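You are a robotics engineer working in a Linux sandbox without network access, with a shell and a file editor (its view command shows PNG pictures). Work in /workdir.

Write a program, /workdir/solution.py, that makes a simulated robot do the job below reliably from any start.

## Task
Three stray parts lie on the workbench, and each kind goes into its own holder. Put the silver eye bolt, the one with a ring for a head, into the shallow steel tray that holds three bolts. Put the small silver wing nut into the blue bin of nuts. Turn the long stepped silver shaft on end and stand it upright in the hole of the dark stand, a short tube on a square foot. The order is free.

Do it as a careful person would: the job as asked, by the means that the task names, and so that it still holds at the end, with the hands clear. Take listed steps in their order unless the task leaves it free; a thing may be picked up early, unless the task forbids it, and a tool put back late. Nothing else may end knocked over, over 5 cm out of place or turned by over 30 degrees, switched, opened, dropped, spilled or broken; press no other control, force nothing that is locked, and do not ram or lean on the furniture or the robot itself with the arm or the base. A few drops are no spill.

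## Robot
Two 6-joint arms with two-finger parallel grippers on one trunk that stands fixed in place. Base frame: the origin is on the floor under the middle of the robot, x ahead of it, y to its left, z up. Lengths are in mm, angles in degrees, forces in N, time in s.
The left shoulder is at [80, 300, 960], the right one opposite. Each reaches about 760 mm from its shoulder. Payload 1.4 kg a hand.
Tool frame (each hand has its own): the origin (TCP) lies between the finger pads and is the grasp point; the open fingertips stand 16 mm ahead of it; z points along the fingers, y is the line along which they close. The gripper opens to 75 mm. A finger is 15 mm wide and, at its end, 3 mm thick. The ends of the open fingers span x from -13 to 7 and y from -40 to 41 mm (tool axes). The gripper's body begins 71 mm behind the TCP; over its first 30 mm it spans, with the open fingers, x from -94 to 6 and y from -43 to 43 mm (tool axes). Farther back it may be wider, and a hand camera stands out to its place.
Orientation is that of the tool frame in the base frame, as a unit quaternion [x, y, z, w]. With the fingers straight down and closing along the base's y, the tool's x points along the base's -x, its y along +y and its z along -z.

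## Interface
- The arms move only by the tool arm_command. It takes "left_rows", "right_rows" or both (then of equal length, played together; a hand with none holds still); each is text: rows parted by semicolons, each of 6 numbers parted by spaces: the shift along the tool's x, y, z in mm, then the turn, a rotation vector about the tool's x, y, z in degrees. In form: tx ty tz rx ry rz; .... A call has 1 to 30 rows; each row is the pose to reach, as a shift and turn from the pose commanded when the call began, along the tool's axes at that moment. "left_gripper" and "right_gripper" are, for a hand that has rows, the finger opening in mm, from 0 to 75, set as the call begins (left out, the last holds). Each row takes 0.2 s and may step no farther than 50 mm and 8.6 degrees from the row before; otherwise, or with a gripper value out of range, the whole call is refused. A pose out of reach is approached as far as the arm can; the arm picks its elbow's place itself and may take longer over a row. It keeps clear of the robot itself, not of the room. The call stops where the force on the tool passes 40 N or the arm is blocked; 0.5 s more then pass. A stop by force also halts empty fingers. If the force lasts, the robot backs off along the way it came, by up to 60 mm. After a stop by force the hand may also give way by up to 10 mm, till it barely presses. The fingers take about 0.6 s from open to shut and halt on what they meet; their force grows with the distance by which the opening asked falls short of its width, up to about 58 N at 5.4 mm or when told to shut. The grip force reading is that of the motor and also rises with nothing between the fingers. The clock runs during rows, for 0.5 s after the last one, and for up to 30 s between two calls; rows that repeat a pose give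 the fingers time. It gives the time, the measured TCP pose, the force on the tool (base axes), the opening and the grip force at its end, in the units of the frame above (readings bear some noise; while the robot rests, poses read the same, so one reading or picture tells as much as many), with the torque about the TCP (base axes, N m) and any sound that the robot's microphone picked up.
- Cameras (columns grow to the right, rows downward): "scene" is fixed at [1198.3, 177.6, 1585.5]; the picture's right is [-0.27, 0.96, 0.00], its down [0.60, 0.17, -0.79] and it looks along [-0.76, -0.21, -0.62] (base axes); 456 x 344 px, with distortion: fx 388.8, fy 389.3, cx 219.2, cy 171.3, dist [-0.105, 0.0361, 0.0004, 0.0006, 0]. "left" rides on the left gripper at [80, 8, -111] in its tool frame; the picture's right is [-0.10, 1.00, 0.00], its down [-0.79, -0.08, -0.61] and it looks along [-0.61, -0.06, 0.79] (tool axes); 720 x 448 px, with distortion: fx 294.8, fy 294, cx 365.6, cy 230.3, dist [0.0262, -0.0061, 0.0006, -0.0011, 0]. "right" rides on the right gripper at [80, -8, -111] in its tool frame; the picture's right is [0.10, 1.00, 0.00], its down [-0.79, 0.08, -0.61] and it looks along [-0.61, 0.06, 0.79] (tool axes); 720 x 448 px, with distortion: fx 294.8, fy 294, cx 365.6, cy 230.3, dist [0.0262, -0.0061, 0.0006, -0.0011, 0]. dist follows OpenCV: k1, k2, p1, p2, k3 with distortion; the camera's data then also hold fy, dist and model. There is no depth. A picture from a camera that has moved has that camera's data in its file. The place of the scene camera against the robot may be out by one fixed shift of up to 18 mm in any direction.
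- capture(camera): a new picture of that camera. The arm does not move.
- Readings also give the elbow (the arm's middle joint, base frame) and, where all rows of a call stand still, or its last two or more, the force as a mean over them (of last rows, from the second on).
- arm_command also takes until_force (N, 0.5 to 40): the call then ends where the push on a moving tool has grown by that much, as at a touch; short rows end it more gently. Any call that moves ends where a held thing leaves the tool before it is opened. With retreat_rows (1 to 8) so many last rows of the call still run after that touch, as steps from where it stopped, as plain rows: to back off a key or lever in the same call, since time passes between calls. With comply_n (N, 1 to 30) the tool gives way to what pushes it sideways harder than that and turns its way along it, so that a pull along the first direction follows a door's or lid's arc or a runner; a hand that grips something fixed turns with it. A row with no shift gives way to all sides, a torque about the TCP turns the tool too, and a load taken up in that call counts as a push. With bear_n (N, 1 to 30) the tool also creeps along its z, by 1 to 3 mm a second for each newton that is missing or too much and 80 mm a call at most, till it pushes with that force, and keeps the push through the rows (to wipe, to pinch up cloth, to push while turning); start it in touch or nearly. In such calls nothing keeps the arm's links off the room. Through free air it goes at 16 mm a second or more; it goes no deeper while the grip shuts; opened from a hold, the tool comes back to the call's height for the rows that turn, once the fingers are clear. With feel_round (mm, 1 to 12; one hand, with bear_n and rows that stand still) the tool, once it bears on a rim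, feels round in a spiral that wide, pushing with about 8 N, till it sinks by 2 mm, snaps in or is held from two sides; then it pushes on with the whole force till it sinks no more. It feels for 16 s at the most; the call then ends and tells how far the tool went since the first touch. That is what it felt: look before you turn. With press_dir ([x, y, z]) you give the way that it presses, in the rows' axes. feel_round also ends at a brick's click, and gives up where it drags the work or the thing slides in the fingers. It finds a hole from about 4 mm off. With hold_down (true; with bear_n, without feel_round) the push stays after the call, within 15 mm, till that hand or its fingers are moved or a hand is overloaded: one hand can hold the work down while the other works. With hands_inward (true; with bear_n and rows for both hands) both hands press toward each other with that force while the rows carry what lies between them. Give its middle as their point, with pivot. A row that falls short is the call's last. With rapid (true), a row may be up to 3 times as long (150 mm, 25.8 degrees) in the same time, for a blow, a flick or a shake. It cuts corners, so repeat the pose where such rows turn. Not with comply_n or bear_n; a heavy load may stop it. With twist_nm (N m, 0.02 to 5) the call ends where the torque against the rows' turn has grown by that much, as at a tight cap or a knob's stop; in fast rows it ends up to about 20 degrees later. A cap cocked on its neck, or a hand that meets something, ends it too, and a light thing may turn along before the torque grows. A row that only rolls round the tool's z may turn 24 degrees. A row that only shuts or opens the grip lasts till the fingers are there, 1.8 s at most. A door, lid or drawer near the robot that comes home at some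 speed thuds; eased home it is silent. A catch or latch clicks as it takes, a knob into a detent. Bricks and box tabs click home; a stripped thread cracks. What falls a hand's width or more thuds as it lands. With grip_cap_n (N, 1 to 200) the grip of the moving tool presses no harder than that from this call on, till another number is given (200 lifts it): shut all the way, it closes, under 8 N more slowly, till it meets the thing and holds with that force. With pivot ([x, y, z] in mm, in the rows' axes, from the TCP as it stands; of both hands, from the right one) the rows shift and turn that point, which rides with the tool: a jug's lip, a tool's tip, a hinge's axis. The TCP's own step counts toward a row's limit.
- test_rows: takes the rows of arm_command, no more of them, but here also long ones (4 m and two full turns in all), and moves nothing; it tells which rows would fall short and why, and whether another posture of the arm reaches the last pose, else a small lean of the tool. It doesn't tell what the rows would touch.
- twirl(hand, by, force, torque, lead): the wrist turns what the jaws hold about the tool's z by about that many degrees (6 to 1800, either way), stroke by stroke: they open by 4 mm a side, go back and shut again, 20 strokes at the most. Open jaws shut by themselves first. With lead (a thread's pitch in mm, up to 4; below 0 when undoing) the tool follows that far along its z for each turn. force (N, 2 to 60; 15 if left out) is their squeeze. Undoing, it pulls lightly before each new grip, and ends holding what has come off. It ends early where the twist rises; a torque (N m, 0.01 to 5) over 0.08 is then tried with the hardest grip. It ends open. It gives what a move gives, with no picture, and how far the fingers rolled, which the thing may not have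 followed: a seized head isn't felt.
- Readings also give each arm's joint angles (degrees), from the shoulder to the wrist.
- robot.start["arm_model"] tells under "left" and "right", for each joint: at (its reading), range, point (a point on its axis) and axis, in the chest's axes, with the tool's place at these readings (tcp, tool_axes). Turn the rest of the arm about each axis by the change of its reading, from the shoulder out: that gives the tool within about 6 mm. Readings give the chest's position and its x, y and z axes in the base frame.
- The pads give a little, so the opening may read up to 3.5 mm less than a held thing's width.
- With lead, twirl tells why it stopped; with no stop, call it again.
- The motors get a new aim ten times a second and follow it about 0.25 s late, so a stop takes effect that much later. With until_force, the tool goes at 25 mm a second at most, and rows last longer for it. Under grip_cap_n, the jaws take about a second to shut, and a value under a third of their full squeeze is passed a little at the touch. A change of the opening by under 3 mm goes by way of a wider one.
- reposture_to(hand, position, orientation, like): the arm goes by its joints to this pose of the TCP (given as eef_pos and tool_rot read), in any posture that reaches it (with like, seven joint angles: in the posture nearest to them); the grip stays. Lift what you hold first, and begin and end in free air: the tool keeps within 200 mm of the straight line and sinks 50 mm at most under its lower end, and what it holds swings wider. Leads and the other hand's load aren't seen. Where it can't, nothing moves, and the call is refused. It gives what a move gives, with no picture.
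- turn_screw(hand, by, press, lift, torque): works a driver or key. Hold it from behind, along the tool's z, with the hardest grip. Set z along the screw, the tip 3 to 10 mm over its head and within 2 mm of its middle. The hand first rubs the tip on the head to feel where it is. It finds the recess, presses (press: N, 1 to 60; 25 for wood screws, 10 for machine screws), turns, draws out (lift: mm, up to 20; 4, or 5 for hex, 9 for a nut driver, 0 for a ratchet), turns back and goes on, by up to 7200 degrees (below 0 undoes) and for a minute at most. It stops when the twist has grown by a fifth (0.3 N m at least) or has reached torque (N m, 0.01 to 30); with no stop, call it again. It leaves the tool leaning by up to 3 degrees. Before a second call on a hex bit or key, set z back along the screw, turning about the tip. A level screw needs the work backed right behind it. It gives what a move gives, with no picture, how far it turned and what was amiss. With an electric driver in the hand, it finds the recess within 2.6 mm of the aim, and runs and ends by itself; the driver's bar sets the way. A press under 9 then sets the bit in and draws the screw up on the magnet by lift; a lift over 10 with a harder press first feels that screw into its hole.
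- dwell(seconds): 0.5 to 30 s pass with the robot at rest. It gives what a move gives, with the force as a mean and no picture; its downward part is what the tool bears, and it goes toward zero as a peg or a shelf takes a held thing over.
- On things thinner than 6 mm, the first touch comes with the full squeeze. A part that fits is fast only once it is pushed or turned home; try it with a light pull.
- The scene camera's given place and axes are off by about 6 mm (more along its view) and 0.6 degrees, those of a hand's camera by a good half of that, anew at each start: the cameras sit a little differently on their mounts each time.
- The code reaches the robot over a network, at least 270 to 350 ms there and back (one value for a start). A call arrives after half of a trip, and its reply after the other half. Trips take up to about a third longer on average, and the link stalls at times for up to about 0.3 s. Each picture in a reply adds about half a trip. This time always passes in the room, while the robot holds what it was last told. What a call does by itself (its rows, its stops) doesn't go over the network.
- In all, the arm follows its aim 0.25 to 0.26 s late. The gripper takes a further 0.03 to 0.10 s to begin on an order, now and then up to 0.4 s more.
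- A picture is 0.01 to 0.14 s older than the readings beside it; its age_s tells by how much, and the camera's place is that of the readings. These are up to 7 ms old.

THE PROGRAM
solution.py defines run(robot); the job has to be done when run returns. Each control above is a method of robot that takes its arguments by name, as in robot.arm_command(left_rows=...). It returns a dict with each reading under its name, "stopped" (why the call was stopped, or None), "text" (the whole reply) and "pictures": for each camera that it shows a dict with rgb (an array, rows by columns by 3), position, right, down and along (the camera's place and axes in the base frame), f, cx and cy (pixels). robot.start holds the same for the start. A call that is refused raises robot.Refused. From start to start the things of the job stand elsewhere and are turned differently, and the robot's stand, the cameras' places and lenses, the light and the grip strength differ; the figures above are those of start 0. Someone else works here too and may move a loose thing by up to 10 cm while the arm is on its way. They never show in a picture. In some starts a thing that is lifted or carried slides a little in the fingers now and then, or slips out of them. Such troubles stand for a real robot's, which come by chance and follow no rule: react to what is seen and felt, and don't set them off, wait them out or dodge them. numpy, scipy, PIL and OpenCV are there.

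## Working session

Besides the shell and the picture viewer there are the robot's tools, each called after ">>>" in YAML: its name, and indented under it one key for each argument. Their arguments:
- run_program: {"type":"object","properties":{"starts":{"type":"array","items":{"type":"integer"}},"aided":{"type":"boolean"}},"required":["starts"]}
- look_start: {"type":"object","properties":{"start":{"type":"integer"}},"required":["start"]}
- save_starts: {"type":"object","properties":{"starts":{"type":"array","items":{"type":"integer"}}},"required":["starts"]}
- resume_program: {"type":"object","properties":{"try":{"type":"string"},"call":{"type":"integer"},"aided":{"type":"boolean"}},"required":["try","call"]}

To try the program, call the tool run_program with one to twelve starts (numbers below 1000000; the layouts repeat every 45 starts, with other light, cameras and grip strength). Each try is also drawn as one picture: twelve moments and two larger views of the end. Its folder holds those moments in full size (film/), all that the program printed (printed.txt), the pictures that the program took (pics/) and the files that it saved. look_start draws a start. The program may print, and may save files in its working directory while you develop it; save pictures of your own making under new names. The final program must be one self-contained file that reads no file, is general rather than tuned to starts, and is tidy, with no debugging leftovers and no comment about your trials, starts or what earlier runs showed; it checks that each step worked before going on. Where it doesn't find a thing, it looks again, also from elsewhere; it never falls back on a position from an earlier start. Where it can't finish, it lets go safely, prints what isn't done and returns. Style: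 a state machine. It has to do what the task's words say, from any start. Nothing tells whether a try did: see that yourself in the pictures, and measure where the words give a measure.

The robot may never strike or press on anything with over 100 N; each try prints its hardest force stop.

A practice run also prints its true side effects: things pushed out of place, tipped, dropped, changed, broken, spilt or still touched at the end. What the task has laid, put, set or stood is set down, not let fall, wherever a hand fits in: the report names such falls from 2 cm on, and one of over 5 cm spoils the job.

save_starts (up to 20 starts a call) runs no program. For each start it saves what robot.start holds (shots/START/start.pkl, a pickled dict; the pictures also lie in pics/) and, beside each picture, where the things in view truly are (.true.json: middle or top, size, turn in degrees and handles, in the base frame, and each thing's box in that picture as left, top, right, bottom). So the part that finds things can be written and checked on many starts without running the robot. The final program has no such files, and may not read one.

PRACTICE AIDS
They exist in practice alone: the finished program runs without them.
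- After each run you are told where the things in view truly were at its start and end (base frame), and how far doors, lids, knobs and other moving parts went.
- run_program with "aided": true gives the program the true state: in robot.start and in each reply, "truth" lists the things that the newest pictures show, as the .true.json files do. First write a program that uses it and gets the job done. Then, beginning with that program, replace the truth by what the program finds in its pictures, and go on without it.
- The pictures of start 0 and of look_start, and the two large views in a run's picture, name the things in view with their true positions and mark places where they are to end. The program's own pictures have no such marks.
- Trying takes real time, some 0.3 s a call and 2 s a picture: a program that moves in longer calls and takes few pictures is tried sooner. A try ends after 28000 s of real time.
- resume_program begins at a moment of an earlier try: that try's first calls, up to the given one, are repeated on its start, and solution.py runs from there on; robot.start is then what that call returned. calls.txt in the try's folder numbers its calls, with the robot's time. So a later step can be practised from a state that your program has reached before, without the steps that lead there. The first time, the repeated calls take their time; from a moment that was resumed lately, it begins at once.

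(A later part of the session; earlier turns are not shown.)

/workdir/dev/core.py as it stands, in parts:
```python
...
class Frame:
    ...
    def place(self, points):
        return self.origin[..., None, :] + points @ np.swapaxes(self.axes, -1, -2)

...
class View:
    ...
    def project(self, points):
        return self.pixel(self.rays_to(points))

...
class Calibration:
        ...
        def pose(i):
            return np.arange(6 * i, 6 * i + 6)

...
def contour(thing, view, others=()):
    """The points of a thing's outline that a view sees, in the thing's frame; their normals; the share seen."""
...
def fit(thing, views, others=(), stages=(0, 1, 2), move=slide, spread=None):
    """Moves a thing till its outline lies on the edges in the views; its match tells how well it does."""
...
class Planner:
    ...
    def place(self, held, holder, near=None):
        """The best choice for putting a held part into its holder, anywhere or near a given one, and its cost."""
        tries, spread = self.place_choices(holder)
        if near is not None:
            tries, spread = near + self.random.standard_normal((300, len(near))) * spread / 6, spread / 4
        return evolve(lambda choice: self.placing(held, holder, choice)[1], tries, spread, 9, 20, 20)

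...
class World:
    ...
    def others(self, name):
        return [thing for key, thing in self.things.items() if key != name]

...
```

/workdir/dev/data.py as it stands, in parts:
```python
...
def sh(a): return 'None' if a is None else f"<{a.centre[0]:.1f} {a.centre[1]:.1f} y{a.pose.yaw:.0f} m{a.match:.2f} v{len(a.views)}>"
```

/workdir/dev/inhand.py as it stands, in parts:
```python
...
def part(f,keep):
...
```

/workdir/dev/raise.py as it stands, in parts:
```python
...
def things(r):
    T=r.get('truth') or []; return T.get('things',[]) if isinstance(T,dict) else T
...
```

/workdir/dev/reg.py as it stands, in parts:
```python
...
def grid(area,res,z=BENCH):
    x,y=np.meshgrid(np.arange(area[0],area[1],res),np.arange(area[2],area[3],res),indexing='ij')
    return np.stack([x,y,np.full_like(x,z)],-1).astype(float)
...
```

View /tmp/m.png

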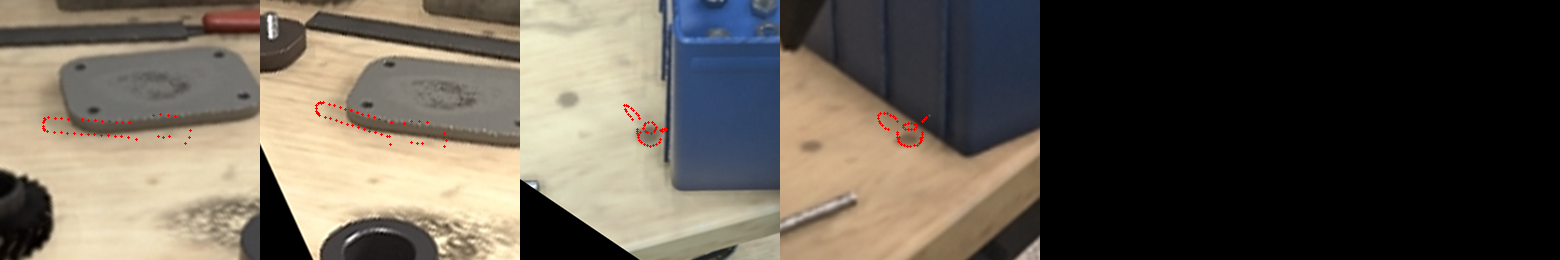

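>>> run_program:
  starts: [113,114,115,116,117,118,119,120,121,123,124,125]
  aided: true

```text
start 113: the program ran to its end; ended at 599 s after 209 calls; force stops 0; side effects: none; picture: runs/035_start113/film.png
truly, at the start (base frame, mm): eye bolt middle [586.0, 0.0, 864.0], turned -149.0 degrees; bolt tray middle [670.0, 200.0, 874.0], turned 0.0 degrees; wing nut middle [641.0, 104.0, 870.0], turned 29.0 degrees; parts bin middle [669.0, -151.0, 922.0], turned -84.0 degrees; layshaft middle [579.0, 180.0, 876.0], turned -94.0 degrees; shaft stand middle [744.0, 27.0, 884.0], turned -151.0 degrees; nut middle [614.0, -193.0, 868.0], turned -38.0 degrees; nut middle [599.0, -163.0, 868.0], turned -61.0 degrees; nut middle [640.0, -192.0, 868.0], turned 31.0 degrees; nut middle [606.0, -118.0, 868.0], turned -84.0 degrees; flange bolt middle [661.0, 200.0, 872.0], turned 0.0 degrees; flange bolt middle [671.0, 227.0, 872.0], turned 0.0 degrees; flange bolt middle [651.0, 173.0, 872.0], turned 0.0 degrees; nut middle [646.0, -159.0, 868.0], turned 8.0 degrees; nut middle [630.0, -114.0, 868.0], turned -15.0 degrees; nut middle [683.0, -188.0, 868.0], turned 100.0 degrees
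truly, at the end (base frame, mm): eye bolt middle [711.0, 196.0, 868.0], turned -117.0 degrees; bolt tray middle [673.0, 200.0, 874.0], turned 0.0 degrees; wing nut middle [606.0, -208.0, 874.0], turned 61.0 degrees; parts bin middle [669.0, -151.0, 922.0], turned -84.0 degrees; layshaft middle [570.0, 104.0, 876.0], turned -105.0 degrees; shaft stand middle [744.0, 27.0, 884.0], turned -151.0 degrees; nut middle [616.0, -191.0, 868.0], turned -38.0 degrees; nut middle [599.0, -163.0, 868.0], turned -61.0 degrees; nut middle [640.0, -192.0, 868.0], turned 31.0 degrees; flange bolt middle [663.0, 205.0, 871.0], turned -4.0 degrees; flange bolt middle [673.0, 227.0, 872.0], turned 0.0 degrees; flange bolt middle [653.0, 178.0, 871.0], turned -4.0 degrees; nut middle [606.0, -118.0, 868.0], turned -84.0 degrees; nut middle [646.0, -159.0, 868.0], turned 8.0 degrees; nut middle [630.0, -114.0, 868.0], turned -15.0 degrees; nut middle [683.0, -188.0, 868.0], turned 100.0 degrees
Not done: the shaft is not in the stand: too many tries failed

start 114: the program ran to its end; ended at 421 s after 189 calls; force stops 0; side effects: none; picture: runs/035_start114/film.png
truly, at the start (base frame, mm): eye bolt middle [646.0, 45.0, 864.0], turned -42.0 degrees; bolt tray middle [620.0, 200.0, 874.0], turned 0.0 degrees; wing nut middle [519.0, 21.0, 870.0], turned 122.0 degrees; parts bin middle [649.0, -140.0, 922.0], turned 104.0 degrees; layshaft middle [529.0, 180.0, 876.0], turned -94.0 degrees; shaft stand middle [757.0, 91.0, 884.0], turned 167.0 degrees; flange bolt middle [621.0, 227.0, 872.0], turned 0.0 degrees; flange bolt middle [611.0, 200.0, 872.0], turned 0.0 degrees; flange bolt middle [601.0, 173.0, 872.0], turned 0.0 degrees; synchro ring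 middle [785.0, 280.0, 864.0], turned -90.0 degrees; right workbench drawer middle [737.0, -149.0, 735.0], slid to 0.0 (shut 0.0, open 565.0); round pump cover middle [798.0, 390.0, 867.0], turned -90.0 degrees; idler gear middle [790.0, 180.0, 874.0], turned -90.0 degrees; thrust washer middle [778.0, 503.0, 862.0], turned -90.0 degrees
truly, at the end (base frame, mm): eye bolt middle [665.0, 202.0, 868.0], turned 63.0 degrees; bolt tray middle [620.0, 201.0, 874.0], turned -1.0 degrees; parts bin middle [649.0, -140.0, 922.0], turned 104.0 degrees; layshaft middle [758.0, 91.0, 963.0], turned -11.0 degrees; shaft stand middle [756.0, 91.0, 884.0], turned 168.0 degrees; flange bolt middle [621.0, 233.0, 871.0], turned -5.0 degrees; flange bolt middle [611.0, 196.0, 871.0], turned 3.0 degrees; flange bolt middle [600.0, 179.0, 871.0], turned -6.0 degrees
truly, parts that move: right workbench drawer slides from 0 (shut) to 565 (open) mm: 0 at the start, 0 to 0 on the way, 0 at the end; dowel pin slides from 0 (shut) to 10 (open) mm: 0 at the start, 0 to 0 on the way, 0 at the end; ball bearing inner race turns from 0 (shut) to 360 (open) degrees: -0 at the start, -0 to -0 on the way, -0 at the end
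All three parts are in their holders.

start 115: the program ran to its end; ended at 449 s after 201 calls; force stops 0; side effects: none; picture: runs/035_start115/film.png
truly, at the start (base frame, mm): eye bolt middle [634.0, 29.0, 864.0], turned -59.0 degrees; bolt tray middle [620.0, 200.0, 874.0], turned 0.0 degrees; wing nut middle [549.0, 6.0, 870.0], turned 150.0 degrees; parts bin middle [585.0, -180.0, 922.0], turned -3.0 degrees; layshaft middle [529.0, 180.0, 876.0], turned -94.0 degrees; shaft stand middle [744.0, 40.0, 884.0], turned -40.0 degrees; nut middle [542.0, -237.0, 868.0], turned -3.0 degrees; nut middle [542.0, -212.0, 868.0], turned 66.0 degrees; nut middle [586.0, -251.0, 868.0], turned 20.0 degrees; nut middle [543.0, -167.0, 868.0], turned 135.0 degrees; nut middle [589.0, -204.0, 868.0], turned 89.0 degrees; nut middle [544.0, -136.0, 868.0], turned -156.0 degrees; nut middle [590.0, -177.0, 868.0], turned 158.0 degrees; flange bolt middle [621.0, 227.0, 872.0], turned 0.0 degrees; flange bolt middle [611.0, 200.0, 872.0], turned 0.0 degrees; flange bolt middle [601.0, 173.0, 872.0], turned 0.0 degrees
truly, at the end (base frame, mm): eye bolt middle [672.0, 200.0, 868.0], turned 67.0 degrees; bolt tray middle [621.0, 200.0, 874.0], turned 0.0 degrees; wing nut middle [586.0, -126.0, 874.0], turned 94.0 degrees; parts bin middle [585.0, -180.0, 922.0], turned -3.0 degrees; layshaft middle [746.0, 40.0, 963.0], turned -21.0 degrees; shaft stand middle [744.0, 40.0, 884.0], turned -40.0 degrees; nut middle [542.0, -237.0, 868.0], turned -3.0 degrees; nut middle [542.0, -212.0, 868.0], turned 66.0 degrees; nut middle [586.0, -251.0, 868.0], turned 20.0 degrees; nut middle [543.0, -167.0, 868.0], turned 135.0 degrees; nut middle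 [589.0, -204.0, 868.0], turned 89.0 degrees; flange bolt middle [621.0, 233.0, 871.0], turned -4.0 degrees; nut middle [544.0, -136.0, 868.0], turned -156.0 degrees; flange bolt middle [611.0, 206.0, 871.0], turned -4.0 degrees; flange bolt middle [601.0, 179.0, 871.0], turned -4.0 degrees; nut middle [590.0, -177.0, 868.0], turned 158.0 degrees
truly, parts that move: ball bearing inner race turns from 0 (shut) to 360 (open) degrees: -0 at the start, -0 to -0 on the way, -0 at the end
All three parts are in their holders.

start 116: the program ran to its end; ended at 576 s after 220 calls; force stops 0; side effects: none; picture: runs/035_start116/film.png
truly, at the start (base frame, mm): eye bolt middle [570.0, 60.0, 864.0], turned 0.0 degrees; bolt tray middle [670.0, 200.0, 874.0], turned 0.0 degrees; wing nut middle [566.0, -5.0, 870.0], turned 176.0 degrees; parts bin middle [735.0, -139.0, 922.0], turned -174.0 degrees; layshaft middle [579.0, 180.0, 876.0], turned -94.0 degrees; shaft stand middle [701.0, 70.0, 884.0], turned -129.0 degrees; flange bolt middle [661.0, 200.0, 872.0], turned 0.0 degrees; flange bolt middle [671.0, 227.0, 872.0], turned 0.0 degrees; flange bolt middle [651.0, 173.0, 872.0], turned 0.0 degrees; nut middle [698.0, -152.0, 868.0], turned 10.0 degrees; nut middle [695.0, -109.0, 868.0], turned -59.0 degrees; nut middle [693.0, -84.0, 868.0], turned -128.0 degrees; nut middle [730.0, -143.0, 868.0], turned -13.0 degrees; nut middle [728.0, -116.0, 868.0], turned -82.0 degrees; nut middle [724.0, -69.0, 868.0], turned -151.0 degrees; nut middle [779.0, -146.0, 868.0], turned -36.0 degrees
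truly, at the end (base frame, mm): eye bolt middle [715.0, 200.0, 868.0], turned 64.0 degrees; bolt tray middle [671.0, 200.0, 874.0], turned 0.0 degrees; wing nut middle [700.0, -187.0, 869.0], turned 50.0 degrees; parts bin middle [706.0, -149.0, 922.0], turned 166.0 degrees; layshaft middle [701.0, 69.0, 963.0], turned -17.0 degrees; shaft stand middle [701.0, 70.0, 884.0], turned -129.0 degrees; flange bolt middle [661.0, 206.0, 871.0], turned -4.0 degrees; flange bolt middle [671.0, 227.0, 872.0], turned 0.0 degrees; flange bolt middle [651.0, 178.0, 871.0], turned -4.0 degrees; nut middle [666.0, -148.0, 868.0], turned -10.0 degrees; nut middle [700.0, -151.0, 868.0], turned -33.0 degrees; nut middle [678.0, -107.0, 868.0], turned -79.0 degrees; nut middle [707.0, -124.0, 868.0], turned -102.0 degrees; nut middle [685.0, -82.0, 868.0], turned -148.0 degrees
truly, parts that move: right workbench drawer slides from 0 (shut) to 565 (open) mm: 0 at the start, 0 to 0 on the way, 0 at the end; ball bearing inner race turns from 0 (shut) to 360 (open) degrees: -0 at the start, -0 to -0 on the way, -0 at the end
All three parts are in their holders.

start 117: the program ran to its end; ended at 475 s after 198 calls; force stops 0; side effects: none; picture: runs/035_start117/film.png
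truly, at the start (base frame, mm): eye bolt middle [570.0, 60.0, 864.0], turned 0.0 degrees; bolt tray middle [670.0, 200.0, 874.0], turned 0.0 degrees; wing nut middle [555.0, -4.0, 870.0], turned -146.0 degrees; parts bin middle [687.0, -212.0, 922.0], turned -178.0 degrees; layshaft middle [579.0, 180.0, 876.0], turned -94.0 degrees; shaft stand middle [679.0, 75.0, 884.0], turned 115.0 degrees; flange bolt middle [661.0, 200.0, 872.0], turned 0.0 degrees; flange bolt middle [671.0, 227.0, 872.0], turned 0.0 degrees; flange bolt middle [651.0, 173.0, 872.0], turned 0.0 degrees; nut middle [682.0, -216.0, 868.0], turned -17.0 degrees; nut middle [681.0, -188.0, 868.0], turned -86.0 degrees; nut middle [680.0, -141.0, 868.0], turned -155.0 degrees; nut middle [732.0, -251.0, 868.0], turned 29.0 degrees; nut middle [730.0, -221.0, 868.0], turned -40.0 degrees; nut middle [727.0, -176.0, 868.0], turned -109.0 degrees; nut middle [725.0, -151.0, 868.0], turned -178.0 degrees
truly, at the end (base frame, mm): eye bolt middle [713.0, 197.0, 868.0], turned 63.0 degrees; bolt tray middle [671.0, 200.0, 874.0], turned 0.0 degrees; wing nut middle [733.0, -135.0, 871.0], turned -135.0 degrees; parts bin middle [687.0, -212.0, 922.0], turned -178.0 degrees; layshaft middle [679.0, 74.0, 963.0], turned -11.0 degrees; shaft stand middle [679.0, 75.0, 884.0], turned 115.0 degrees; flange bolt middle [672.0, 222.0, 871.0], turned 5.0 degrees; flange bolt middle [662.0, 195.0, 871.0], turned 4.0 degrees; flange bolt middle [652.0, 168.0, 871.0], turned 5.0 degrees; nut middle [682.0, -216.0, 868.0], turned -17.0 degrees; nut middle [681.0, -188.0, 868.0], turned -86.0 degrees; nut middle [680.0, -141.0, 868.0], turned -155.0 degrees; nut middle [732.0, -251.0, 868.0], turned 29.0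 degrees; nut middle [730.0, -221.0, 868.0], turned -40.0 degrees; nut middle [727.0, -176.0, 868.0], turned -109.0 degrees; nut middle [725.0, -152.0, 868.0], turned -178.0 degrees
truly, parts that move: right workbench drawer slides from 0 (shut) to 565 (open) mm: 0 at the start, 0 to 0 on the way, 0 at the end; ball bearing inner race turns from 0 (shut) to 360 (open) degrees: -0 at the start, -0 to -0 on the way, -0 at the end
All three parts are in their holders.

start 118: the program ran to its end; ended at 391 s after 173 calls; force stops 0; side effects: none; picture: runs/035_start118/film.png
truly, at the start (base frame, mm): eye bolt middle [520.0, 110.0, 864.0], turned 0.0 degrees; bolt tray middle [620.0, 250.0, 874.0], turned 0.0 degrees; wing nut middle [604.0, 33.0, 870.0], turned -146.0 degrees; parts bin middle [659.0, -187.0, 922.0], turned 78.0 degrees; layshaft middle [529.0, 230.0, 876.0], turned -94.0 degrees; shaft stand middle [802.0, 140.0, 884.0], turned 78.0 degrees; flange bolt middle [601.0, 223.0, 872.0], turned 0.0 degrees; flange bolt middle [611.0, 250.0, 872.0], turned 0.0 degrees; flange bolt middle [621.0, 277.0, 872.0], turned 0.0 degrees; synchro ring middle [785.0, 330.0, 864.0], turned -90.0 degrees; idler gear middle [790.0, 230.0, 874.0], turned -90.0 degrees; right workbench drawer middle [737.0, -99.0, 735.0], slid to 0.0 (shut 0.0, open 565.0); round pump cover middle [798.0, 440.0, 867.0], turned -90.0 degrees
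truly, at the end (base frame, mm): eye bolt middle [664.0, 251.0, 868.0], turned 63.0 degrees; bolt tray middle [621.0, 250.0, 874.0], turned 0.0 degrees; parts bin middle [659.0, -187.0, 922.0], turned 78.0 degrees; layshaft middle [801.0, 140.0, 963.0], turned 5.0 degrees; shaft stand middle [802.0, 140.0, 884.0], turned 78.0 degrees; flange bolt middle [622.0, 277.0, 872.0], turned 0.0 degrees; flange bolt middle [611.0, 245.0, 871.0], turned 4.0 degrees; flange bolt middle [601.0, 218.0, 871.0], turned 4.0 degrees; nut middle [725.0, -164.0, 868.0], turned 124.0 degrees
truly, parts that move: right workbench drawer slides from 0 (shut) to 565 (open) mm: 0 at the start, 0 to 0 on the way, 0 at the end; ball bearing inner race turns from 0 (shut) to 360 (open) degrees: -0 at the start, -0 to -0 on the way, -0 at the end; dowel pin slides from 0 (shut) to 10 (open) mm: 0 at the start, 0 to 0 on the way, 0 at the end
All three parts are in their holders.

start 119: the program ran to its end; ended at 453 s after 199 calls; force stops 0; side effects: none; picture: runs/035_start119/film.png
truly, at the start (base frame, mm): eye bolt middle [570.0, 60.0, 864.0], turned 0.0 degrees; bolt tray middle [670.0, 200.0, 874.0], turned 0.0 degrees; wing nut middle [618.0, -25.0, 870.0], turned -102.0 degrees; parts bin middle [705.0, -212.0, 922.0], turned -111.0 degrees; layshaft middle [579.0, 180.0, 876.0], turned -94.0 degrees; shaft stand middle [709.0, 35.0, 884.0], turned 154.0 degrees; nut middle [637.0, -224.0, 868.0], turned -65.0 degrees; nut middle [637.0, -191.0, 868.0], turned -88.0 degrees; nut middle [660.0, -235.0, 868.0], turned 4.0 degrees; flange bolt middle [661.0, 200.0, 872.0], turned 0.0 degrees; flange bolt middle [671.0, 227.0, 872.0], turned 0.0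 degrees; flange bolt middle [651.0, 173.0, 872.0], turned 0.0 degrees; nut middle [681.0, -208.0, 868.0], turned -19.0 degrees; nut middle [700.0, -251.0, 868.0], turned 73.0 degrees; nut middle [707.0, -218.0, 868.0], turned 50.0 degrees; synchro ring middle [835.0, 280.0, 864.0], turned -90.0 degrees
truly, at the end (base frame, mm): eye bolt middle [714.0, 199.0, 868.0], turned 63.0 degrees; bolt tray middle [673.0, 201.0, 874.0], turned 1.0 degrees; wing nut middle [654.0, -187.0, 874.0], turned 162.0 degrees; parts bin middle [705.0, -212.0, 922.0], turned -111.0 degrees; layshaft middle [707.0, 35.0, 963.0], turned -22.0 degrees; shaft stand middle [707.0, 35.0, 884.0], turned 154.0 degrees; nut middle [637.0, -224.0, 868.0], turned -65.0 degrees; nut middle [635.0, -191.0, 868.0], turned -89.0 degrees; nut middle [660.0, -235.0, 868.0], turned 4.0 degrees; flange bolt middle [673.0, 233.0, 871.0], turned -3.0 degrees; flange bolt middle [664.0, 201.0, 872.0], turned 1.0 degrees; flange bolt middle [654.0, 174.0, 872.0], turned 1.0 degrees; nut middle [681.0, -208.0, 868.0], turned -19.0 degrees; nut middle [700.0, -251.0, 868.0], turned 73.0 degrees; nut middle [707.0, -218.0, 868.0], turned 50.0 degrees; nut middle [688.0, -161.0, 868.0], turned -42.0 degrees
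truly, parts that move: right workbench drawer slides from 0 (shut) to 565 (open) mm: 0 at the start, 0 to 0 on the way, 0 at the end; ball bearing inner race turns from 0 (shut) to 360 (open) degrees: -0 at the start, -0 to -0 on the way, -0 at the end
The step lift broke off: stopped in row 10 (left hand): the held thing left the tool; the commanded pose is now the measured one
All three parts are in their holders.

start 120: the program ran to its end; ended at 537 s after 233 calls; force stops 0; side effects: none; picture: runs/035_start120/film.png
truly, at the start (base frame, mm): eye bolt middle [570.0, 110.0, 864.0], turned 0.0 degrees; bolt tray middle [670.0, 250.0, 874.0], turned 0.0 degrees; wing nut middle [659.0, 109.0, 870.0], turned 63.0 degrees; parts bin middle [632.0, -61.0, 922.0], turned 81.0 degrees; layshaft middle [579.0, 230.0, 876.0], turned -94.0 degrees; shaft stand middle [750.0, 94.0, 884.0], turned 107.0 degrees; flange bolt middle [651.0, 223.0, 872.0], turned 0.0 degrees; flange bolt middle [661.0, 250.0, 872.0], turned 0.0 degrees; flange bolt middle [671.0, 277.0, 872.0], turned 0.0 degrees; nut middle [585.0, -98.0, 868.0], turned -72.0 degrees; nut middle [615.0, -102.0, 868.0], turned -141.0 degrees; nut middle [660.0, -107.0, 868.0], turned 150.0 degrees; nut middle [629.0, -56.0, 868.0], turned -118.0 degrees; nut middle [684.0, -110.0, 868.0], turned 81.0 degrees; nut middle [656.0, -60.0, 868.0], turned 173.0 degrees; nut middle [628.0, -21.0, 868.0], turned -95.0 degrees
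truly, at the end (base frame, mm): eye bolt middle [714.0, 246.0, 868.0], turned 62.0 degrees; bolt tray middle [672.0, 250.0, 874.0], turned 0.0 degrees; wing nut middle [628.0, -115.0, 871.0], turned 147.0 degrees; parts bin middle [632.0, -61.0, 922.0], turned 81.0 degrees; layshaft middle [750.0, 93.0, 963.0], turned -9.0 degrees; shaft stand middle [750.0, 94.0, 884.0], turned 107.0 degrees; flange bolt middle [652.0, 228.0, 871.0], turned -4.0 degrees; flange bolt middle [662.0, 255.0, 871.0], turned -4.0 degrees; flange bolt middle [672.0, 282.0, 871.0], turned -4.0 degrees; nut middle [585.0, -98.0, 868.0], turned -72.0 degrees; nut middle [615.0, -101.0, 868.0], turned -141.0 degrees; nut middle [660.0, -107.0, 868.0], turned 149.0 degrees; nut middle [629.0, -56.0, 868.0], turned -118.0 degrees; nut middle [684.0, -110.0, 868.0], turned 81.0 degrees; nut middle [656.0, -60.0, 868.0], turned 173.0 degrees; nut middle [628.0, -21.0, 868.0], turned -95.0 degrees
All three parts are in their holders.

start 121: the program ran to its end; ended at 437 s after 201 calls; force stops 0; side effects: none; picture: runs/035_start121/film.png
truly, at the start (base frame, mm): eye bolt middle [494.0, 54.0, 864.0], turned -87.0 degrees; bolt tray middle [620.0, 250.0, 874.0], turned 0.0 degrees; wing nut middle [575.0, 65.0, 870.0], turned -28.0 degrees; parts bin middle [643.0, -162.0, 922.0], turned 149.0 degrees; layshaft middle [529.0, 230.0, 876.0], turned -94.0 degrees; shaft stand middle [781.0, 99.0, 884.0], turned -83.0 degrees; flange bolt middle [601.0, 223.0, 872.0], turned 0.0 degrees; flange bolt middle [611.0, 250.0, 872.0], turned 0.0 degrees; flange bolt middle [621.0, 277.0, 872.0], turned 0.0 degrees; nut middle [605.0, -151.0, 868.0], turned -27.0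 degrees; nut middle [660.0, -220.0, 868.0], turned -3.0 degrees; nut middle [637.0, -163.0, 868.0], turned -49.0 degrees; nut middle [674.0, -193.0, 868.0], turned -72.0 degrees; nut middle [651.0, -139.0, 868.0], turned -119.0 degrees; synchro ring middle [785.0, 330.0, 864.0], turned -90.0 degrees; idler gear middle [790.0, 230.0, 874.0], turned -90.0 degrees
truly, at the end (base frame, mm): eye bolt middle [665.0, 253.0, 868.0], turned 63.0 degrees; bolt tray middle [620.0, 250.0, 874.0], turned 0.0 degrees; parts bin middle [643.0, -162.0, 922.0], turned 150.0 degrees; layshaft middle [782.0, 99.0, 963.0], turned -14.0 degrees; shaft stand middle [781.0, 99.0, 884.0], turned -83.0 degrees; flange bolt middle [621.0, 282.0, 871.0], turned -4.0 degrees; flange bolt middle [611.0, 245.0, 871.0], turned 4.0 degrees; flange bolt middle [601.0, 217.0, 871.0], turned 5.0 degrees; nut middle [605.0, -151.0, 868.0], turned -26.0 degrees; nut middle [660.0, -220.0, 868.0], turned -3.0 degrees; nut middle [637.0, -163.0, 868.0], turned -49.0 degrees; nut middle [674.0, -193.0, 868.0], turned -72.0 degrees; nut middle [651.0, -139.0, 868.0], turned -118.0 degrees; nut middle [696.0, -153.0, 868.0], turned -141.0 degrees
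truly, parts that move: right workbench drawer slides from 0 (shut) to 565 (open) mm: 0 at the start, 0 to 0 on the way, 0 at the end; ball bearing inner race turns from 0 (shut) to 360 (open) degrees: -0 at the start, -0 to -0 on the way, -0 at the end
All three parts are in their holders.

start 123: the program ran to its end; ended at 568 s after 245 calls; force stops 0; side effects: none; picture: runs/035_start123/film.png
truly, at the start (base frame, mm): eye bolt middle [521.0, 18.0, 864.0], turned 88.0 degrees; bolt tray middle [620.0, 200.0, 874.0], turned 0.0 degrees; wing nut middle [577.0, 11.0, 870.0], turned -140.0 degrees; parts bin middle [654.0, -199.0, 922.0], turned -133.0 degrees; layshaft middle [529.0, 180.0, 876.0], turned -94.0 degrees; shaft stand middle [728.0, 42.0, 884.0], turned -107.0 degrees; flange bolt middle [621.0, 227.0, 872.0], turned 0.0 degrees; flange bolt middle [611.0, 200.0, 872.0], turned 0.0 degrees; flange bolt middle [601.0, 173.0, 872.0], turned 0.0 degrees; right workbench drawer middle [737.0, -149.0, 735.0], slid to 0.0 (shut 0.0, open 565.0); idler gear middle [790.0, 180.0, 874.0], turned -90.0 degrees; round pump cover middle [798.0, 390.0, 867.0], turned -90.0 degrees; thrust washer middle [778.0, 503.0, 862.0], turned -90.0 degrees
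truly, at the end (base frame, mm): eye bolt middle [657.0, 199.0, 868.0], turned -119.0 degrees; bolt tray middle [620.0, 200.0, 874.0], turned 0.0 degrees; parts bin middle [654.0, -199.0, 922.0], turned -133.0 degrees; layshaft middle [729.0, 43.0, 963.0], turned -21.0 degrees; shaft stand middle [728.0, 43.0, 884.0], turned -107.0 degrees; flange bolt middle [621.0, 227.0, 872.0], turned 0.0 degrees; flange bolt middle [611.0, 200.0, 872.0], turned 0.0 degrees; flange bolt middle [601.0, 173.0, 872.0], turned 0.0 degrees
truly, parts that move: right workbench drawer slides from 0 (shut) to 565 (open) mm: 0 at the start, 0 to 0 on the way, 0 at the end; dowel pin slides from 0 (shut) to 10 (open) mm: 0 at the start, 0 to 0 on the way, 0 at the end; ball bearing inner race turns from 0 (shut) to 360 (open) degrees: -0 at the start, -0 to -0 on the way, -0 at the end
The step lift broke off: stopped in row 10 (left hand): the held thing left the tool; the commanded pose is now the measured one
All three parts are in their holders.

start 124: the program ran to its end; ended at 393 s after 172 calls; force stops 0; side effects: none; picture: runs/035_start124/film.png
truly, at the start (base frame, mm): eye bolt middle [588.0, 14.0, 864.0], turned 126.0 degrees; bolt tray middle [620.0, 200.0, 874.0], turned 0.0 degrees; wing nut middle [523.0, -1.0, 870.0], turned 94.0 degrees; parts bin middle [571.0, -223.0, 922.0], turned 27.0 degrees; layshaft middle [529.0, 180.0, 876.0], turned -94.0 degrees; shaft stand middle [728.0, 64.0, 884.0], turned -71.0 degrees; nut middle [601.0, -197.0, 868.0], turned -149.0 degrees; flange bolt middle [621.0, 227.0, 872.0], turned 0.0 degrees; flange bolt middle [611.0, 200.0, 872.0], turned 0.0 degrees; flange bolt middle [601.0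, 173.0, 872.0], turned 0.0 degrees; synchro ring middle [785.0, 280.0, 864.0], turned -90.0 degrees; right workbench drawer middle [737.0, -149.0, 735.0], slid to 0.0 (shut 0.0, open 565.0); round pump cover middle [798.0, 390.0, 867.0], turned -90.0 degrees; idler gear middle [790.0, 180.0, 874.0], turned -90.0 degrees; thrust washer middle [778.0, 503.0, 862.0], turned -90.0 degrees
truly, at the end (base frame, mm): eye bolt middle [657.0, 200.0, 868.0], turned -120.0 degrees; bolt tray middle [620.0, 200.0, 874.0], turned 0.0 degrees; wing nut middle [569.0, -153.0, 874.0], turned 93.0 degrees; parts bin middle [572.0, -222.0, 922.0], turned 27.0 degrees; layshaft middle [728.0, 64.0, 963.0], turned -16.0 degrees; shaft stand middle [728.0, 64.0, 884.0], turned -71.0 degrees; nut middle [619.0, -236.0, 868.0], turned 142.0 degrees; nut middle [601.0, -197.0, 868.0], turned -149.0 degrees; nut middle [630.0, -259.0, 868.0], turned 73.0 degrees; flange bolt middle [621.0, 222.0, 871.0], turned 4.0 degrees; flange bolt middle [611.0, 195.0, 871.0], turned 4.0 degrees; flange bolt middle [601.0, 168.0, 871.0], turned 4.0 degrees
truly, parts that move: right workbench drawer slides from 0 (shut) to 565 (open) mm: 0 at the start, 0 to 0 on the way, 0 at the end; dowel pin slides from 0 (shut) to 10 (open) mm: 0 at the start, 0 to 0 on the way, 0 at the end; ball bearing inner race turns from 0 (shut) to 360 (open) degrees: -0 at the start, -0 to -0 on the way, -0 at the end
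All three parts are in their holders.

start 125: the program ran to its end; ended at 762 s after 344 calls; force stops 0; side effects: none; picture: runs/035_start125/film.png
truly, at the start (base frame, mm): eye bolt middle [520.0, 110.0, 864.0], turned 0.0 degrees; bolt tray middle [620.0, 250.0, 874.0], turned 0.0 degrees; wing nut middle [608.0, 70.0, 870.0], turned -107.0 degrees; parts bin middle [636.0, -129.0, 922.0], turned -87.0 degrees; layshaft middle [529.0, 230.0, 876.0], turned -94.0 degrees; shaft stand middle [753.0, 120.0, 884.0], turned -144.0 degrees; flange bolt middle [601.0, 223.0, 872.0], turned 0.0 degrees; flange bolt middle [611.0, 250.0, 872.0], turned 0.0 degrees; flange bolt middle [621.0, 277.0, 872.0], turned 0.0 degrees; nut middle [565.0, -137.0, 868.0], turned -64.0 degrees; nut middle [612.0, -135.0, 868.0], turned 5.0 degrees; nut middle [575.0, -92.0, 868.0], turned -87.0 degrees; nut middle [599.0, -90.0, 868.0], turned -18.0 degrees; nut middle [640.0, -134.0, 868.0], turned 74.0 degrees; nut middle [645.0, -86.0, 868.0], turned 51.0 degrees; nut middle [675.0, -83.0, 868.0], turned 120.0 degrees
truly, at the end (base frame, mm): eye bolt middle [661.0, 248.0, 868.0], turned 65.0 degrees; bolt tray middle [621.0, 250.0, 874.0], turned 0.0 degrees; parts bin middle [636.0, -129.0, 922.0], turned -87.0 degrees; layshaft middle [751.0, 120.0, 963.0], turned -15.0 degrees; shaft stand middle [753.0, 120.0, 884.0], turned -145.0 degrees; flange bolt middle [601.0, 229.0, 871.0], turned -4.0 degrees; flange bolt middle [611.0, 250.0, 872.0], turned 0.0 degrees; flange bolt middle [621.0, 277.0, 872.0], turned 0.0 degrees; nut middle [612.0, -135.0, 868.0], turned 5.0 degrees; nut middle [575.0, -92.0, 868.0], turned -87.0 degrees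; nut middle [640.0, -134.0, 868.0], turned 74.0 degrees; nut middle [599.0, -90.0, 868.0], turned -18.0 degrees; nut middle [645.0, -86.0, 868.0], turned 51.0 degrees; nut middle [675.0, -83.0, 868.0], turned 120.0 degrees
truly, parts that move: dowel pin slides from 0 (shut) to 10 (open) mm: 0 at the start, 0 to 0 on the way, 0 at the end; right workbench drawer slides from 0 (shut) to 565 (open) mm: 0 at the start, 0 to 0 on the way, 0 at the end; ball bearing inner race turns from 0 (shut) to 360 (open) degrees: -0 at the start, -0 to -0 on the way, -0 at the end
All three parts are in their holders.
```

```bash
cd /workdir; cat dev/lg dev/st; dev/st 035_start113; dev/lg 035_start113 | sed -n '/shaft/,$p' | tail -120 | cut -c1-200
```

```text
#!/bin/bash
# lg RUN : compact log
sed -E 's/, .grip_cap_n.: 200.0//; s/ \{\}//; s/ cpu 0\.[0-9]//; s/arm_c //; s/ F \[[^]]*\]//; s/ t [0-9.]+//; s/repos l n 1/p/; s/\[ +/[/g; s/ +/ /g; s/(left|right)_gripper/g/' /workdir/runs/$1/calls.log | grep -v "^> route" | cut -c1-${W:-170}
#!/bin/bash
# st RUN [regex]: decisions only
W=${W:-150} /workdir/dev/lg $1 | grep -E "^>|REFUSED|stopped|heard" | grep -vE "^> (route|unmoved|near|touch|confirm|peek|place|drag|STATE (rise|survey|choose|approach|grasp|lift|lay|align))" | grep -E "${2:-.}"
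> found <668.4 -151.1 860 y-83 m0.43 v8> 0.51 <672.0 -150.3 860 y97 m0.31 v7> 0.51
> search bin <668.4 -151.1 860 y-83 m0.43 v8>
> found <743.3 26.7 860 y29 m0.45 v7> 0.55 <743.3 26.8 860 y29 m0.45 v7> 0.32
> search stand <743.3 26.7 860 y29 m0.45 v7>
> found <667.5 199.3 860 y0 m0.46 v8> 0.67 <667.5 199.3 860 y0 m0.46 v8> 0.52
> search tray <667.5 199.3 860 y0 m0.46 v8>
> found <579.6 176.5 876 y-90 m0.36 v8> 0.61 <579.6 176.5 876 y-90 m0.36 v8> 0.51
> search shaft <579.6 176.5 876 y-90 m0.36 v8>
> found <592.3 3.9 864 y-148 m0.47 v5> 0.77 <592.2 3.9 864 y-148 m0.47 v5> 0.46
> search eye bolt <592.3 3.9 864 y-148 m0.47 v5>
> found <640.2 103.4 867 y38 m0.30 v8> 0.76 <640.2 103.8 867 y32 m0.30 v8> 0.76
> search wing nut <640.2 103.4 867 y38 m0.30 v8>
> STATE plan eye bolt
> direct left [20.6 162.5 39.9 0. 0. 42.1 6.9 67.8 34.8 -31.4 1.1] 4.05
> width 6.50
> STATE carry eye bolt
> in hand 0.27
> drop 9.78
> STATE check_box eye bolt
> lies in [710.6 205. 875.8] <712.1 202.6 866 y-117 m0.30 v1> <712.3 202.4 866 y-119 m0.34 v1> <728.6 200.5 866 y-77 m0.23 v1>
> STATE plan wing nut
> direct left [0. -22.8 46. 0. 0. 17.5 -40.8 -53.2 62.2 32.2 36.4] 40.17
> shift right 0.24 left [0. -19.2 40.8 0. 0. -39.3 -58.2 -17.3] 3.30
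> width 12.00
> STATE set_aside wing nut
> STATE let_lie wing nut
> lies <604.4 47.7 867 y25 m0.26 v3>
> STATE plan wing nut
> direct right [0. 14.2 42. 0. 0. 41.3 -67.1 -10. 30.2 -15.6 2.9] 1.81
> width 11.40
> STATE carry wing nut
> drop 6.32
> STATE check_box wing nut
> lies in [607.6 -201.9 877.3] <608.8 -206.0 874 y58 m0.25 v1> <607.1 -208.5 871 y34 m0.27 v1> <615.2 -205.7 869 y109 m0.27 v1>
> STATE plan shaft
> direct left None inf
> shift left 0.00 left [67.2 -1.2 35. 5.7 0. -11.6 -78.2 3.8] 3.27
> width 25.30
> STATE drag shaft
> STATE let_lie shaft
> lies <569.7 100.5 876 y-86 m0.30 v3>
> STATE plan shaft
> direct left [2.9 179.5 -7.2 -4.4 2.7 163.4 -1.5 -0.9] 0.21
> found <570.1 99.8 876 y-86 m0.37 v4> 0.58 <569.6 104.6 876 y94 m0.26 v4> 0.56
> search shaft <570.1 99.8 876 y-86 m0.37 v4>
> STATE plan shaft
> direct left [2.4 179.4 -7.2 -4.3 1.1 162.2 -2.1 -9.5] 0.14
> found <569.7 100.4 876 y-86 m0.33 v4> 0.58 <569.7 100.4 876 y-86 m0.33 v4> 0.51
> search shaft <569.7 100.4 876 y-86 m0.33 v4>
> STATE plan shaft
> direct left [3.1 179.8 -7.3 -4. 2.1 161.6 -1.5 -5. ] 0.17
> found <570.0 99.7 876 y-86 m0.38 v4> 0.57 <570.0 99.7 876 y-86 m0.38 v4> 0.51
> search shaft <570.0 99.7 876 y-86 m0.38 v4>
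> STATE plan shaft
> direct left [3.1 180.3 -7.3 -3.9 1.7 163.4 -4.8 -10.5] 0.12
> found <570.0 99.8 876 y-86 m0.37 v4> 0.57 <570.0 99.7 876 y-86 m0.37 v4> 0.52
> search shaft <570.0 99.8 876 y-86 m0.37 v4>
> STATE plan shaft
> direct left [3. 179.8 -7.5 -4. 1.5 162. -1.6 -3.4] 0.11
> found <570.1 100.0 876 y-86 m0.33 v4> 0.57 <570.1 100.0 876 y-86 m0.33 v4> 0.50
> search shaft <570.1 100.0 876 y-86 m0.33 v4>
> STATE plan shaft
> direct left [3.1 179.5 -7.5 -4.1 2.2 161. -8. -3.1] 0.17
> found <570.1 99.5 876 y-86 m0.36 v4> 0.57 <569.6 104.7 876 y94 m0.25 v4> 0.55
> search shaft <570.1 99.5 876 y-86 m0.36 v4>
> STATE plan shaft
> direct left [2.9 180. -7.6 -3.9 1.4 161.9 -0.9 -6.4] 0.11
> found <570.1 99.7 876 y-86 m0.34 v4> 0.59 <569.4 104.8 876 y94 m0.21 v4> 0.58
> search shaft <570.1 99.7 876 y-86 m0.34 v4>
> STATE plan shaft
> direct left [2.4 179.3 -7.1 -4.3 1.6 164.4 -3.2 -6.4] 0.14
> found <570.0 99.3 876 y-86 m0.37 v4> 0.57 <569.6 104.4 876 y94 m0.27 v4> 0.55
> search shaft <570.0 99.3 876 y-86 m0.37 v4>
> STATE plan shaft
> STATE finish None
#158 capture scene cpu 6.5
> unmoved tray <670.0 195.5 860 y-0 m0.39 v1> <672.4 195.5 860 y1 m0.40 v1> 3.18
> unmoved bin <671.2 -151.9 860 y-84 m0.46 v1> <671.0 -151.9 860 y-84 m0.46 v1> 0.22
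> unmoved stand <744.1 26.2 860 y28 m0.42 v1> <744.2 26.3 860 y28 m0.41 v1> 0.23
> direct left [3.1 179.8 -7.3 -4. 2.1 161.6 -1.5 -5. ] 0.17
> STATE approach shaft
#159 l n 13 {'g': 75.0} cpu 3.4 pos [565.6, 99.0, 952.0] w 75.0 0.0
#160 capture left
> confirm shaft <569.9 100.4 876 y-86 m0.34 v4> <573.7 101.2 876 y-83 m0.28 v1> 6.44
#161 capture scene cpu 2.8
> peek left [514.2 185.8 960.8] 2.27
#162 l n 16 {'g': 75.0} cpu 1.1 pos [515.1, 185.8, 959.3] w 75.0 0.1
#163 capture left
> peek left [626.4 171.8 997.3] 4.74
#164 l n 22 {'g': 75.0} cpu 5.8 pos [626.1, 169.6, 1009.6] w 75.0 0.0
#165 capture left
> found <570.0 99.7 876 y-86 m0.38 v4> 0.57 <570.0 99.7 876 y-86 m0.38 v4> 0.51
> search shaft <570.0 99.7 876 y-86 m0.38 v4>
> STATE plan shaft
#166 capture scene cpu 5.4
> unmoved tray <670.1 195.2 860 y-0 m0.39 v1> <672.9 198.6 860 y-2 m0.34 v1> 5.42
> unmoved bin <671.4 -152.1 860 y-84 m0.46 v1> <671.6 -152.1 860 y-84 m0.46 v1> 0.31
> unmoved stand <744.3 26.1 860 y28 m0.42 v1> <744.2 26.1 860 y28 m0.41 v1> 0.18
> direct left [3.1 180.3 -7.3 -3.9 1.7 163.4 -4.8 -10.5] 0.12
> STATE approach shaft
#167 l n 30 {'g': 75.0} cpu 2.5 pos [554.6, 99.5, 954.6] w 75.0 0.1
#168 l n 5 {'g': 75.0} pos [566.0, 99.6, 947.7] w 75.0 0.2
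#169 capture left
> confirm shaft <569.9 99.6 876 y-86 m0.38 v4> <573.8 100.1 876 y-83 m0.29 v1> 6.59
#170 capture scene cpu 2.3
> peek left [514.6 184.8 968.7] 2.26
#171 l n 18 {'g': 75.0} pos [516.9, 182.8, 966.7] w 75.0 0.1
#172 capture left
> peek left [627.4 171.8 1001.8] 4.78
#173 l n 21 {'g': 75.0} cpu 3.5 pos [628.1, 171.6, 1018.1] w 75.0 0.0
#174 capture left
> found <570.0 99.8 876 y-86 m0.37 v4> 0.57 <570.0 99.7 876 y-86 m0.37 v4> 0.52
> search shaft <570.0 99.8 876 y-86 m0.37 v4>
> STATE plan shaft
#175 capture scene cpu 3.0
> unmoved tray <670.0 195.2 860 y-0 m0.39 v1> <672.4 198.2 860 y-1 m0.33 v1> 4.61
> unmoved bin <671.4 -152.1 860 y-84 m0.46 v1> <671.3 -152.1 860 y-84 m0.46 v1> 0.19
> unmoved stand <744.4 26.0 860 y28 m0.42 v1> <744.4 26.0 860 y28 m0.42 v1> 0.28
> direct left [3. 179.8 -7.5 -4. 1.5 162. -1.6 -3.4] 0.11
> STATE approach shaft
#176 l n 30 {'g': 75.0} cpu 2.1 pos [554.6, 100.9, 948.1] w 75.0 0.0
#177 l n 5 {'g': 75.0} pos [566.9, 101.0, 944.8] w 75.0 0.1
#178 capture left
> confirm shaft <569.8 99.7 876 y-86 m0.36 v4> <573.8 100.5 876 y-83 m0.29 v1> 6.72
#179 capture scene cpu 2.5
> peek left [514.5 184.9 968.7] 2.25
#180 l n 18 {'g': 75.0} pos [515.3, 183.7, 967.6] w 75.0 0.0
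#181 capture left
> peek left [516.9 10.4 969.8] 4.82
#182 l n 14 {'g': 75.0} cpu 3.1 pos [510.1, 3.0, 971.5] w 75.0 0.0
#183 capture left
> found <570.1 100.0 876 y-86 m0.33 v4> 0.57 <570.1 100.0 876 y-86 m0.33 v4> 0.50
> search shaft <570.1 100.0 876 y-86 m0.33 v4>
> STATE plan shaft
#184 capture scene cpu 4.4
> unmoved tray <670.1 195.3 860 y-0 m0.39 v1> <672.6 195.3 860 y1 m0.41 v1> 3.35
> unmoved bin <671.3 -152.3 860 y-84 m0.46 v1> <671.3 -152.1 860 y-84 m0.46 v1> 0.32
> unmoved stand <744.2 26.0 860 y28 m0.42 v1> <744.3 26.1 860 y28 m0.41 v1> 0.13
> direct left [3.1 179.5 -7.5 -4.1 2.2 161. -8. -3.1] 0.17
> STATE approach shaft
#185 l n 14 {'g': 75.0} cpu 2.2 pos [564.2, 101.0, 951.3] w 75.0 0.1
#186 capture left
> confirm shaft <570.1 100.0 876 y-86 m0.33 v4> <573.8 100.3 876 y-83 m0.29 v1> 6.53
#187 capture scene cpu 2.3
> peek left [516.4 180.5 966.5] 2.32
#188 l n 18 {'g': 75.0} pos [517.9, 180.9, 966.2] w 75.0 0.0
#189 capture left
> peek left [620.9 173.3 1000.8] 4.76
#190 l n 21 {'g': 75.0} cpu 3.0 pos [619.0, 172.3, 1016.2] w 75.0 0.0
#191 capture left
> found <570.1 99.5 876 y-86 m0.36 v4> 0.57 <569.6 104.7 876 y94 m0.25 v4> 0.55
> search shaft <570.1 99.5 876 y-86 m0.36 v4>
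> STATE plan shaft
#192 capture scene cpu 3.6
> unmoved tray <670.0 195.2 860 y-0 m0.39 v1> <672.4 198.6 860 y-2 m0.34 v1> 5.27
> unmoved bin <671.4 -152.5 860 y-84 m0.46 v1> <671.2 -152.2 860 y-84 m0.46 v1> 0.60
> unmoved stand <744.3 26.0 860 y28 m0.42 v1> <744.3 25.9 860 y28 m0.42 v1> 0.20
> direct left [2.9 180. -7.6 -3.9 1.4 161.9 -0.9 -6.4] 0.11
> STATE approach shaft
#193 l n 30 {'g': 75.0} cpu 3.2 pos [555.7, 100.5, 956.7] w 75.0 0.1
#194 l n 5 {'g': 75.0} pos [566.2, 99.5, 951.2] w 75.0 0.0
#195 capture left
> confirm shaft <570.1 99.6 876 y-86 m0.36 v4> <573.7 100.5 876 y-83 m0.30 v1> 6.41
#196 capture scene cpu 3.0
> peek left [517.5 186.5 963.6] 2.27
#197 l n 18 {'g': 75.0} pos [519.8, 186.4, 963.4] w 75.0 0.0
#198 capture left
> peek left [498.3 32. 950.3] 4.82
#199 l n 11 {'g': 75.0} cpu 3.9 pos [492.2, 25.6, 955.1] w 75.0 0.0
#200 capture left
> found <570.1 99.7 876 y-86 m0.34 v4> 0.59 <569.4 104.8 876 y94 m0.21 v4> 0.58
> search shaft <570.1 99.7 876 y-86 m0.34 v4>
> STATE plan shaft
#201 capture scene cpu 3.8
> unmoved tray <670.0 195.0 860 y-0 m0.39 v1> <672.6 195.2 860 y1 m0.40 v1> 3.46
> unmoved bin <671.3 -152.6 860 y-84 m0.46 v1> <671.5 -152.2 860 y-84 m0.46 v1> 0.52
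> unmoved stand <744.3 25.9 860 y28 m0.42 v1> <744.3 25.9 860 y29 m0.42 v1> 0.40
> direct left [2.4 179.3 -7.1 -4.3 1.6 164.4 -3.2 -6.4] 0.14
> STATE approach shaft
#202 l n 14 {'g': 75.0} cpu 2.4 pos [564.5, 100.4, 951.6] w 75.0 0.0
#203 capture left
> confirm shaft <570.1 99.7 876 y-86 m0.34 v4> <573.6 100.3 876 y-83 m0.28 v1> 6.15
#204 capture scene cpu 2.5
> peek left [519.2 186.9 961. ] 2.29
#205 l n 16 {'g': 75.0} pos [519.5, 187.4, 961.0] w 75.0 0.0
#206 capture left
> peek left [625.2 166.5 1003.9] 4.76
#207 l n 23 {'g': 75.0} cpu 3.1 pos [625.0, 163.8, 1020.4] w 75.0 0.1
#208 capture left
> found <570.0 99.3 876 y-86 m0.37 v4> 0.57 <569.6 104.4 876 y94 m0.27 v4> 0.55
> search shaft <570.0 99.3 876 y-86 m0.37 v4>
> STATE plan shaft
> STATE choose shaft
> STATE finish None
#209 l n 25 {'g': 75.0} cpu 4.6 pos [386.1, 333.3, 1085.5] w 75.0 0.1
```

```bash
cd /workdir && ls runs/035_start113/ck | tail -12 | tr '\n' ' '; dev/py - <<'E'
from inhand import *
f=sorted(glob.glob('/workdir/runs/035_start113/ck/*_plan.pkl'))[-1]
j=part(f,6); w=j.world
t=w.things['shaft']; v=w.views[-4]; print(v.arm.side if v.arm else 'scene', v.camera.origin, v.tied)
s=fit(t,[v],w.others('shaft')); s2=fit(t,[v],w.others('shaft'),(1,2)); s3=fit(t,[v],w.others('shaft'),(2,)); print(sh(t),sh(s),sh(s2),sh(s3),contour(t,v,w.others('shaft'))[2])
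ims=[]
for x in (t,s):
    im=cv2.resize(v.rgb[...,::-1].copy(),None,fx=2,fy=2)
    for a,b in v.project(x.pose.place(contour(x,v,w.others('shaft'))[0])): cv2.circle(im,(int(2*a+.5),int(2*b+.5)),2,(0,0,255),-1)
    ims.append(im[100:700,200:1240])
grid(ims,1)
E
```

```text
a140587442396336.npz a140587442397008.npz a140587442398640.npz a140587442398736.npz a140587442399984.npz a140587442401424.npz a140587442402096.npz a140587442402480.npz a140587442403248.npz a140587442403728.npz a140587442404496.npz a140587443568240.npz left [ 539.1   45.9 1061.7] True
<570.0 99.3 y-86 m0.37 v4> <573.5 100.3 y-84 m0.28 v1> <573.6 100.3 y-83 m0.28 v1> <571.3 99.7 y-85 m0.26 v1> 0.8969072164948454
```

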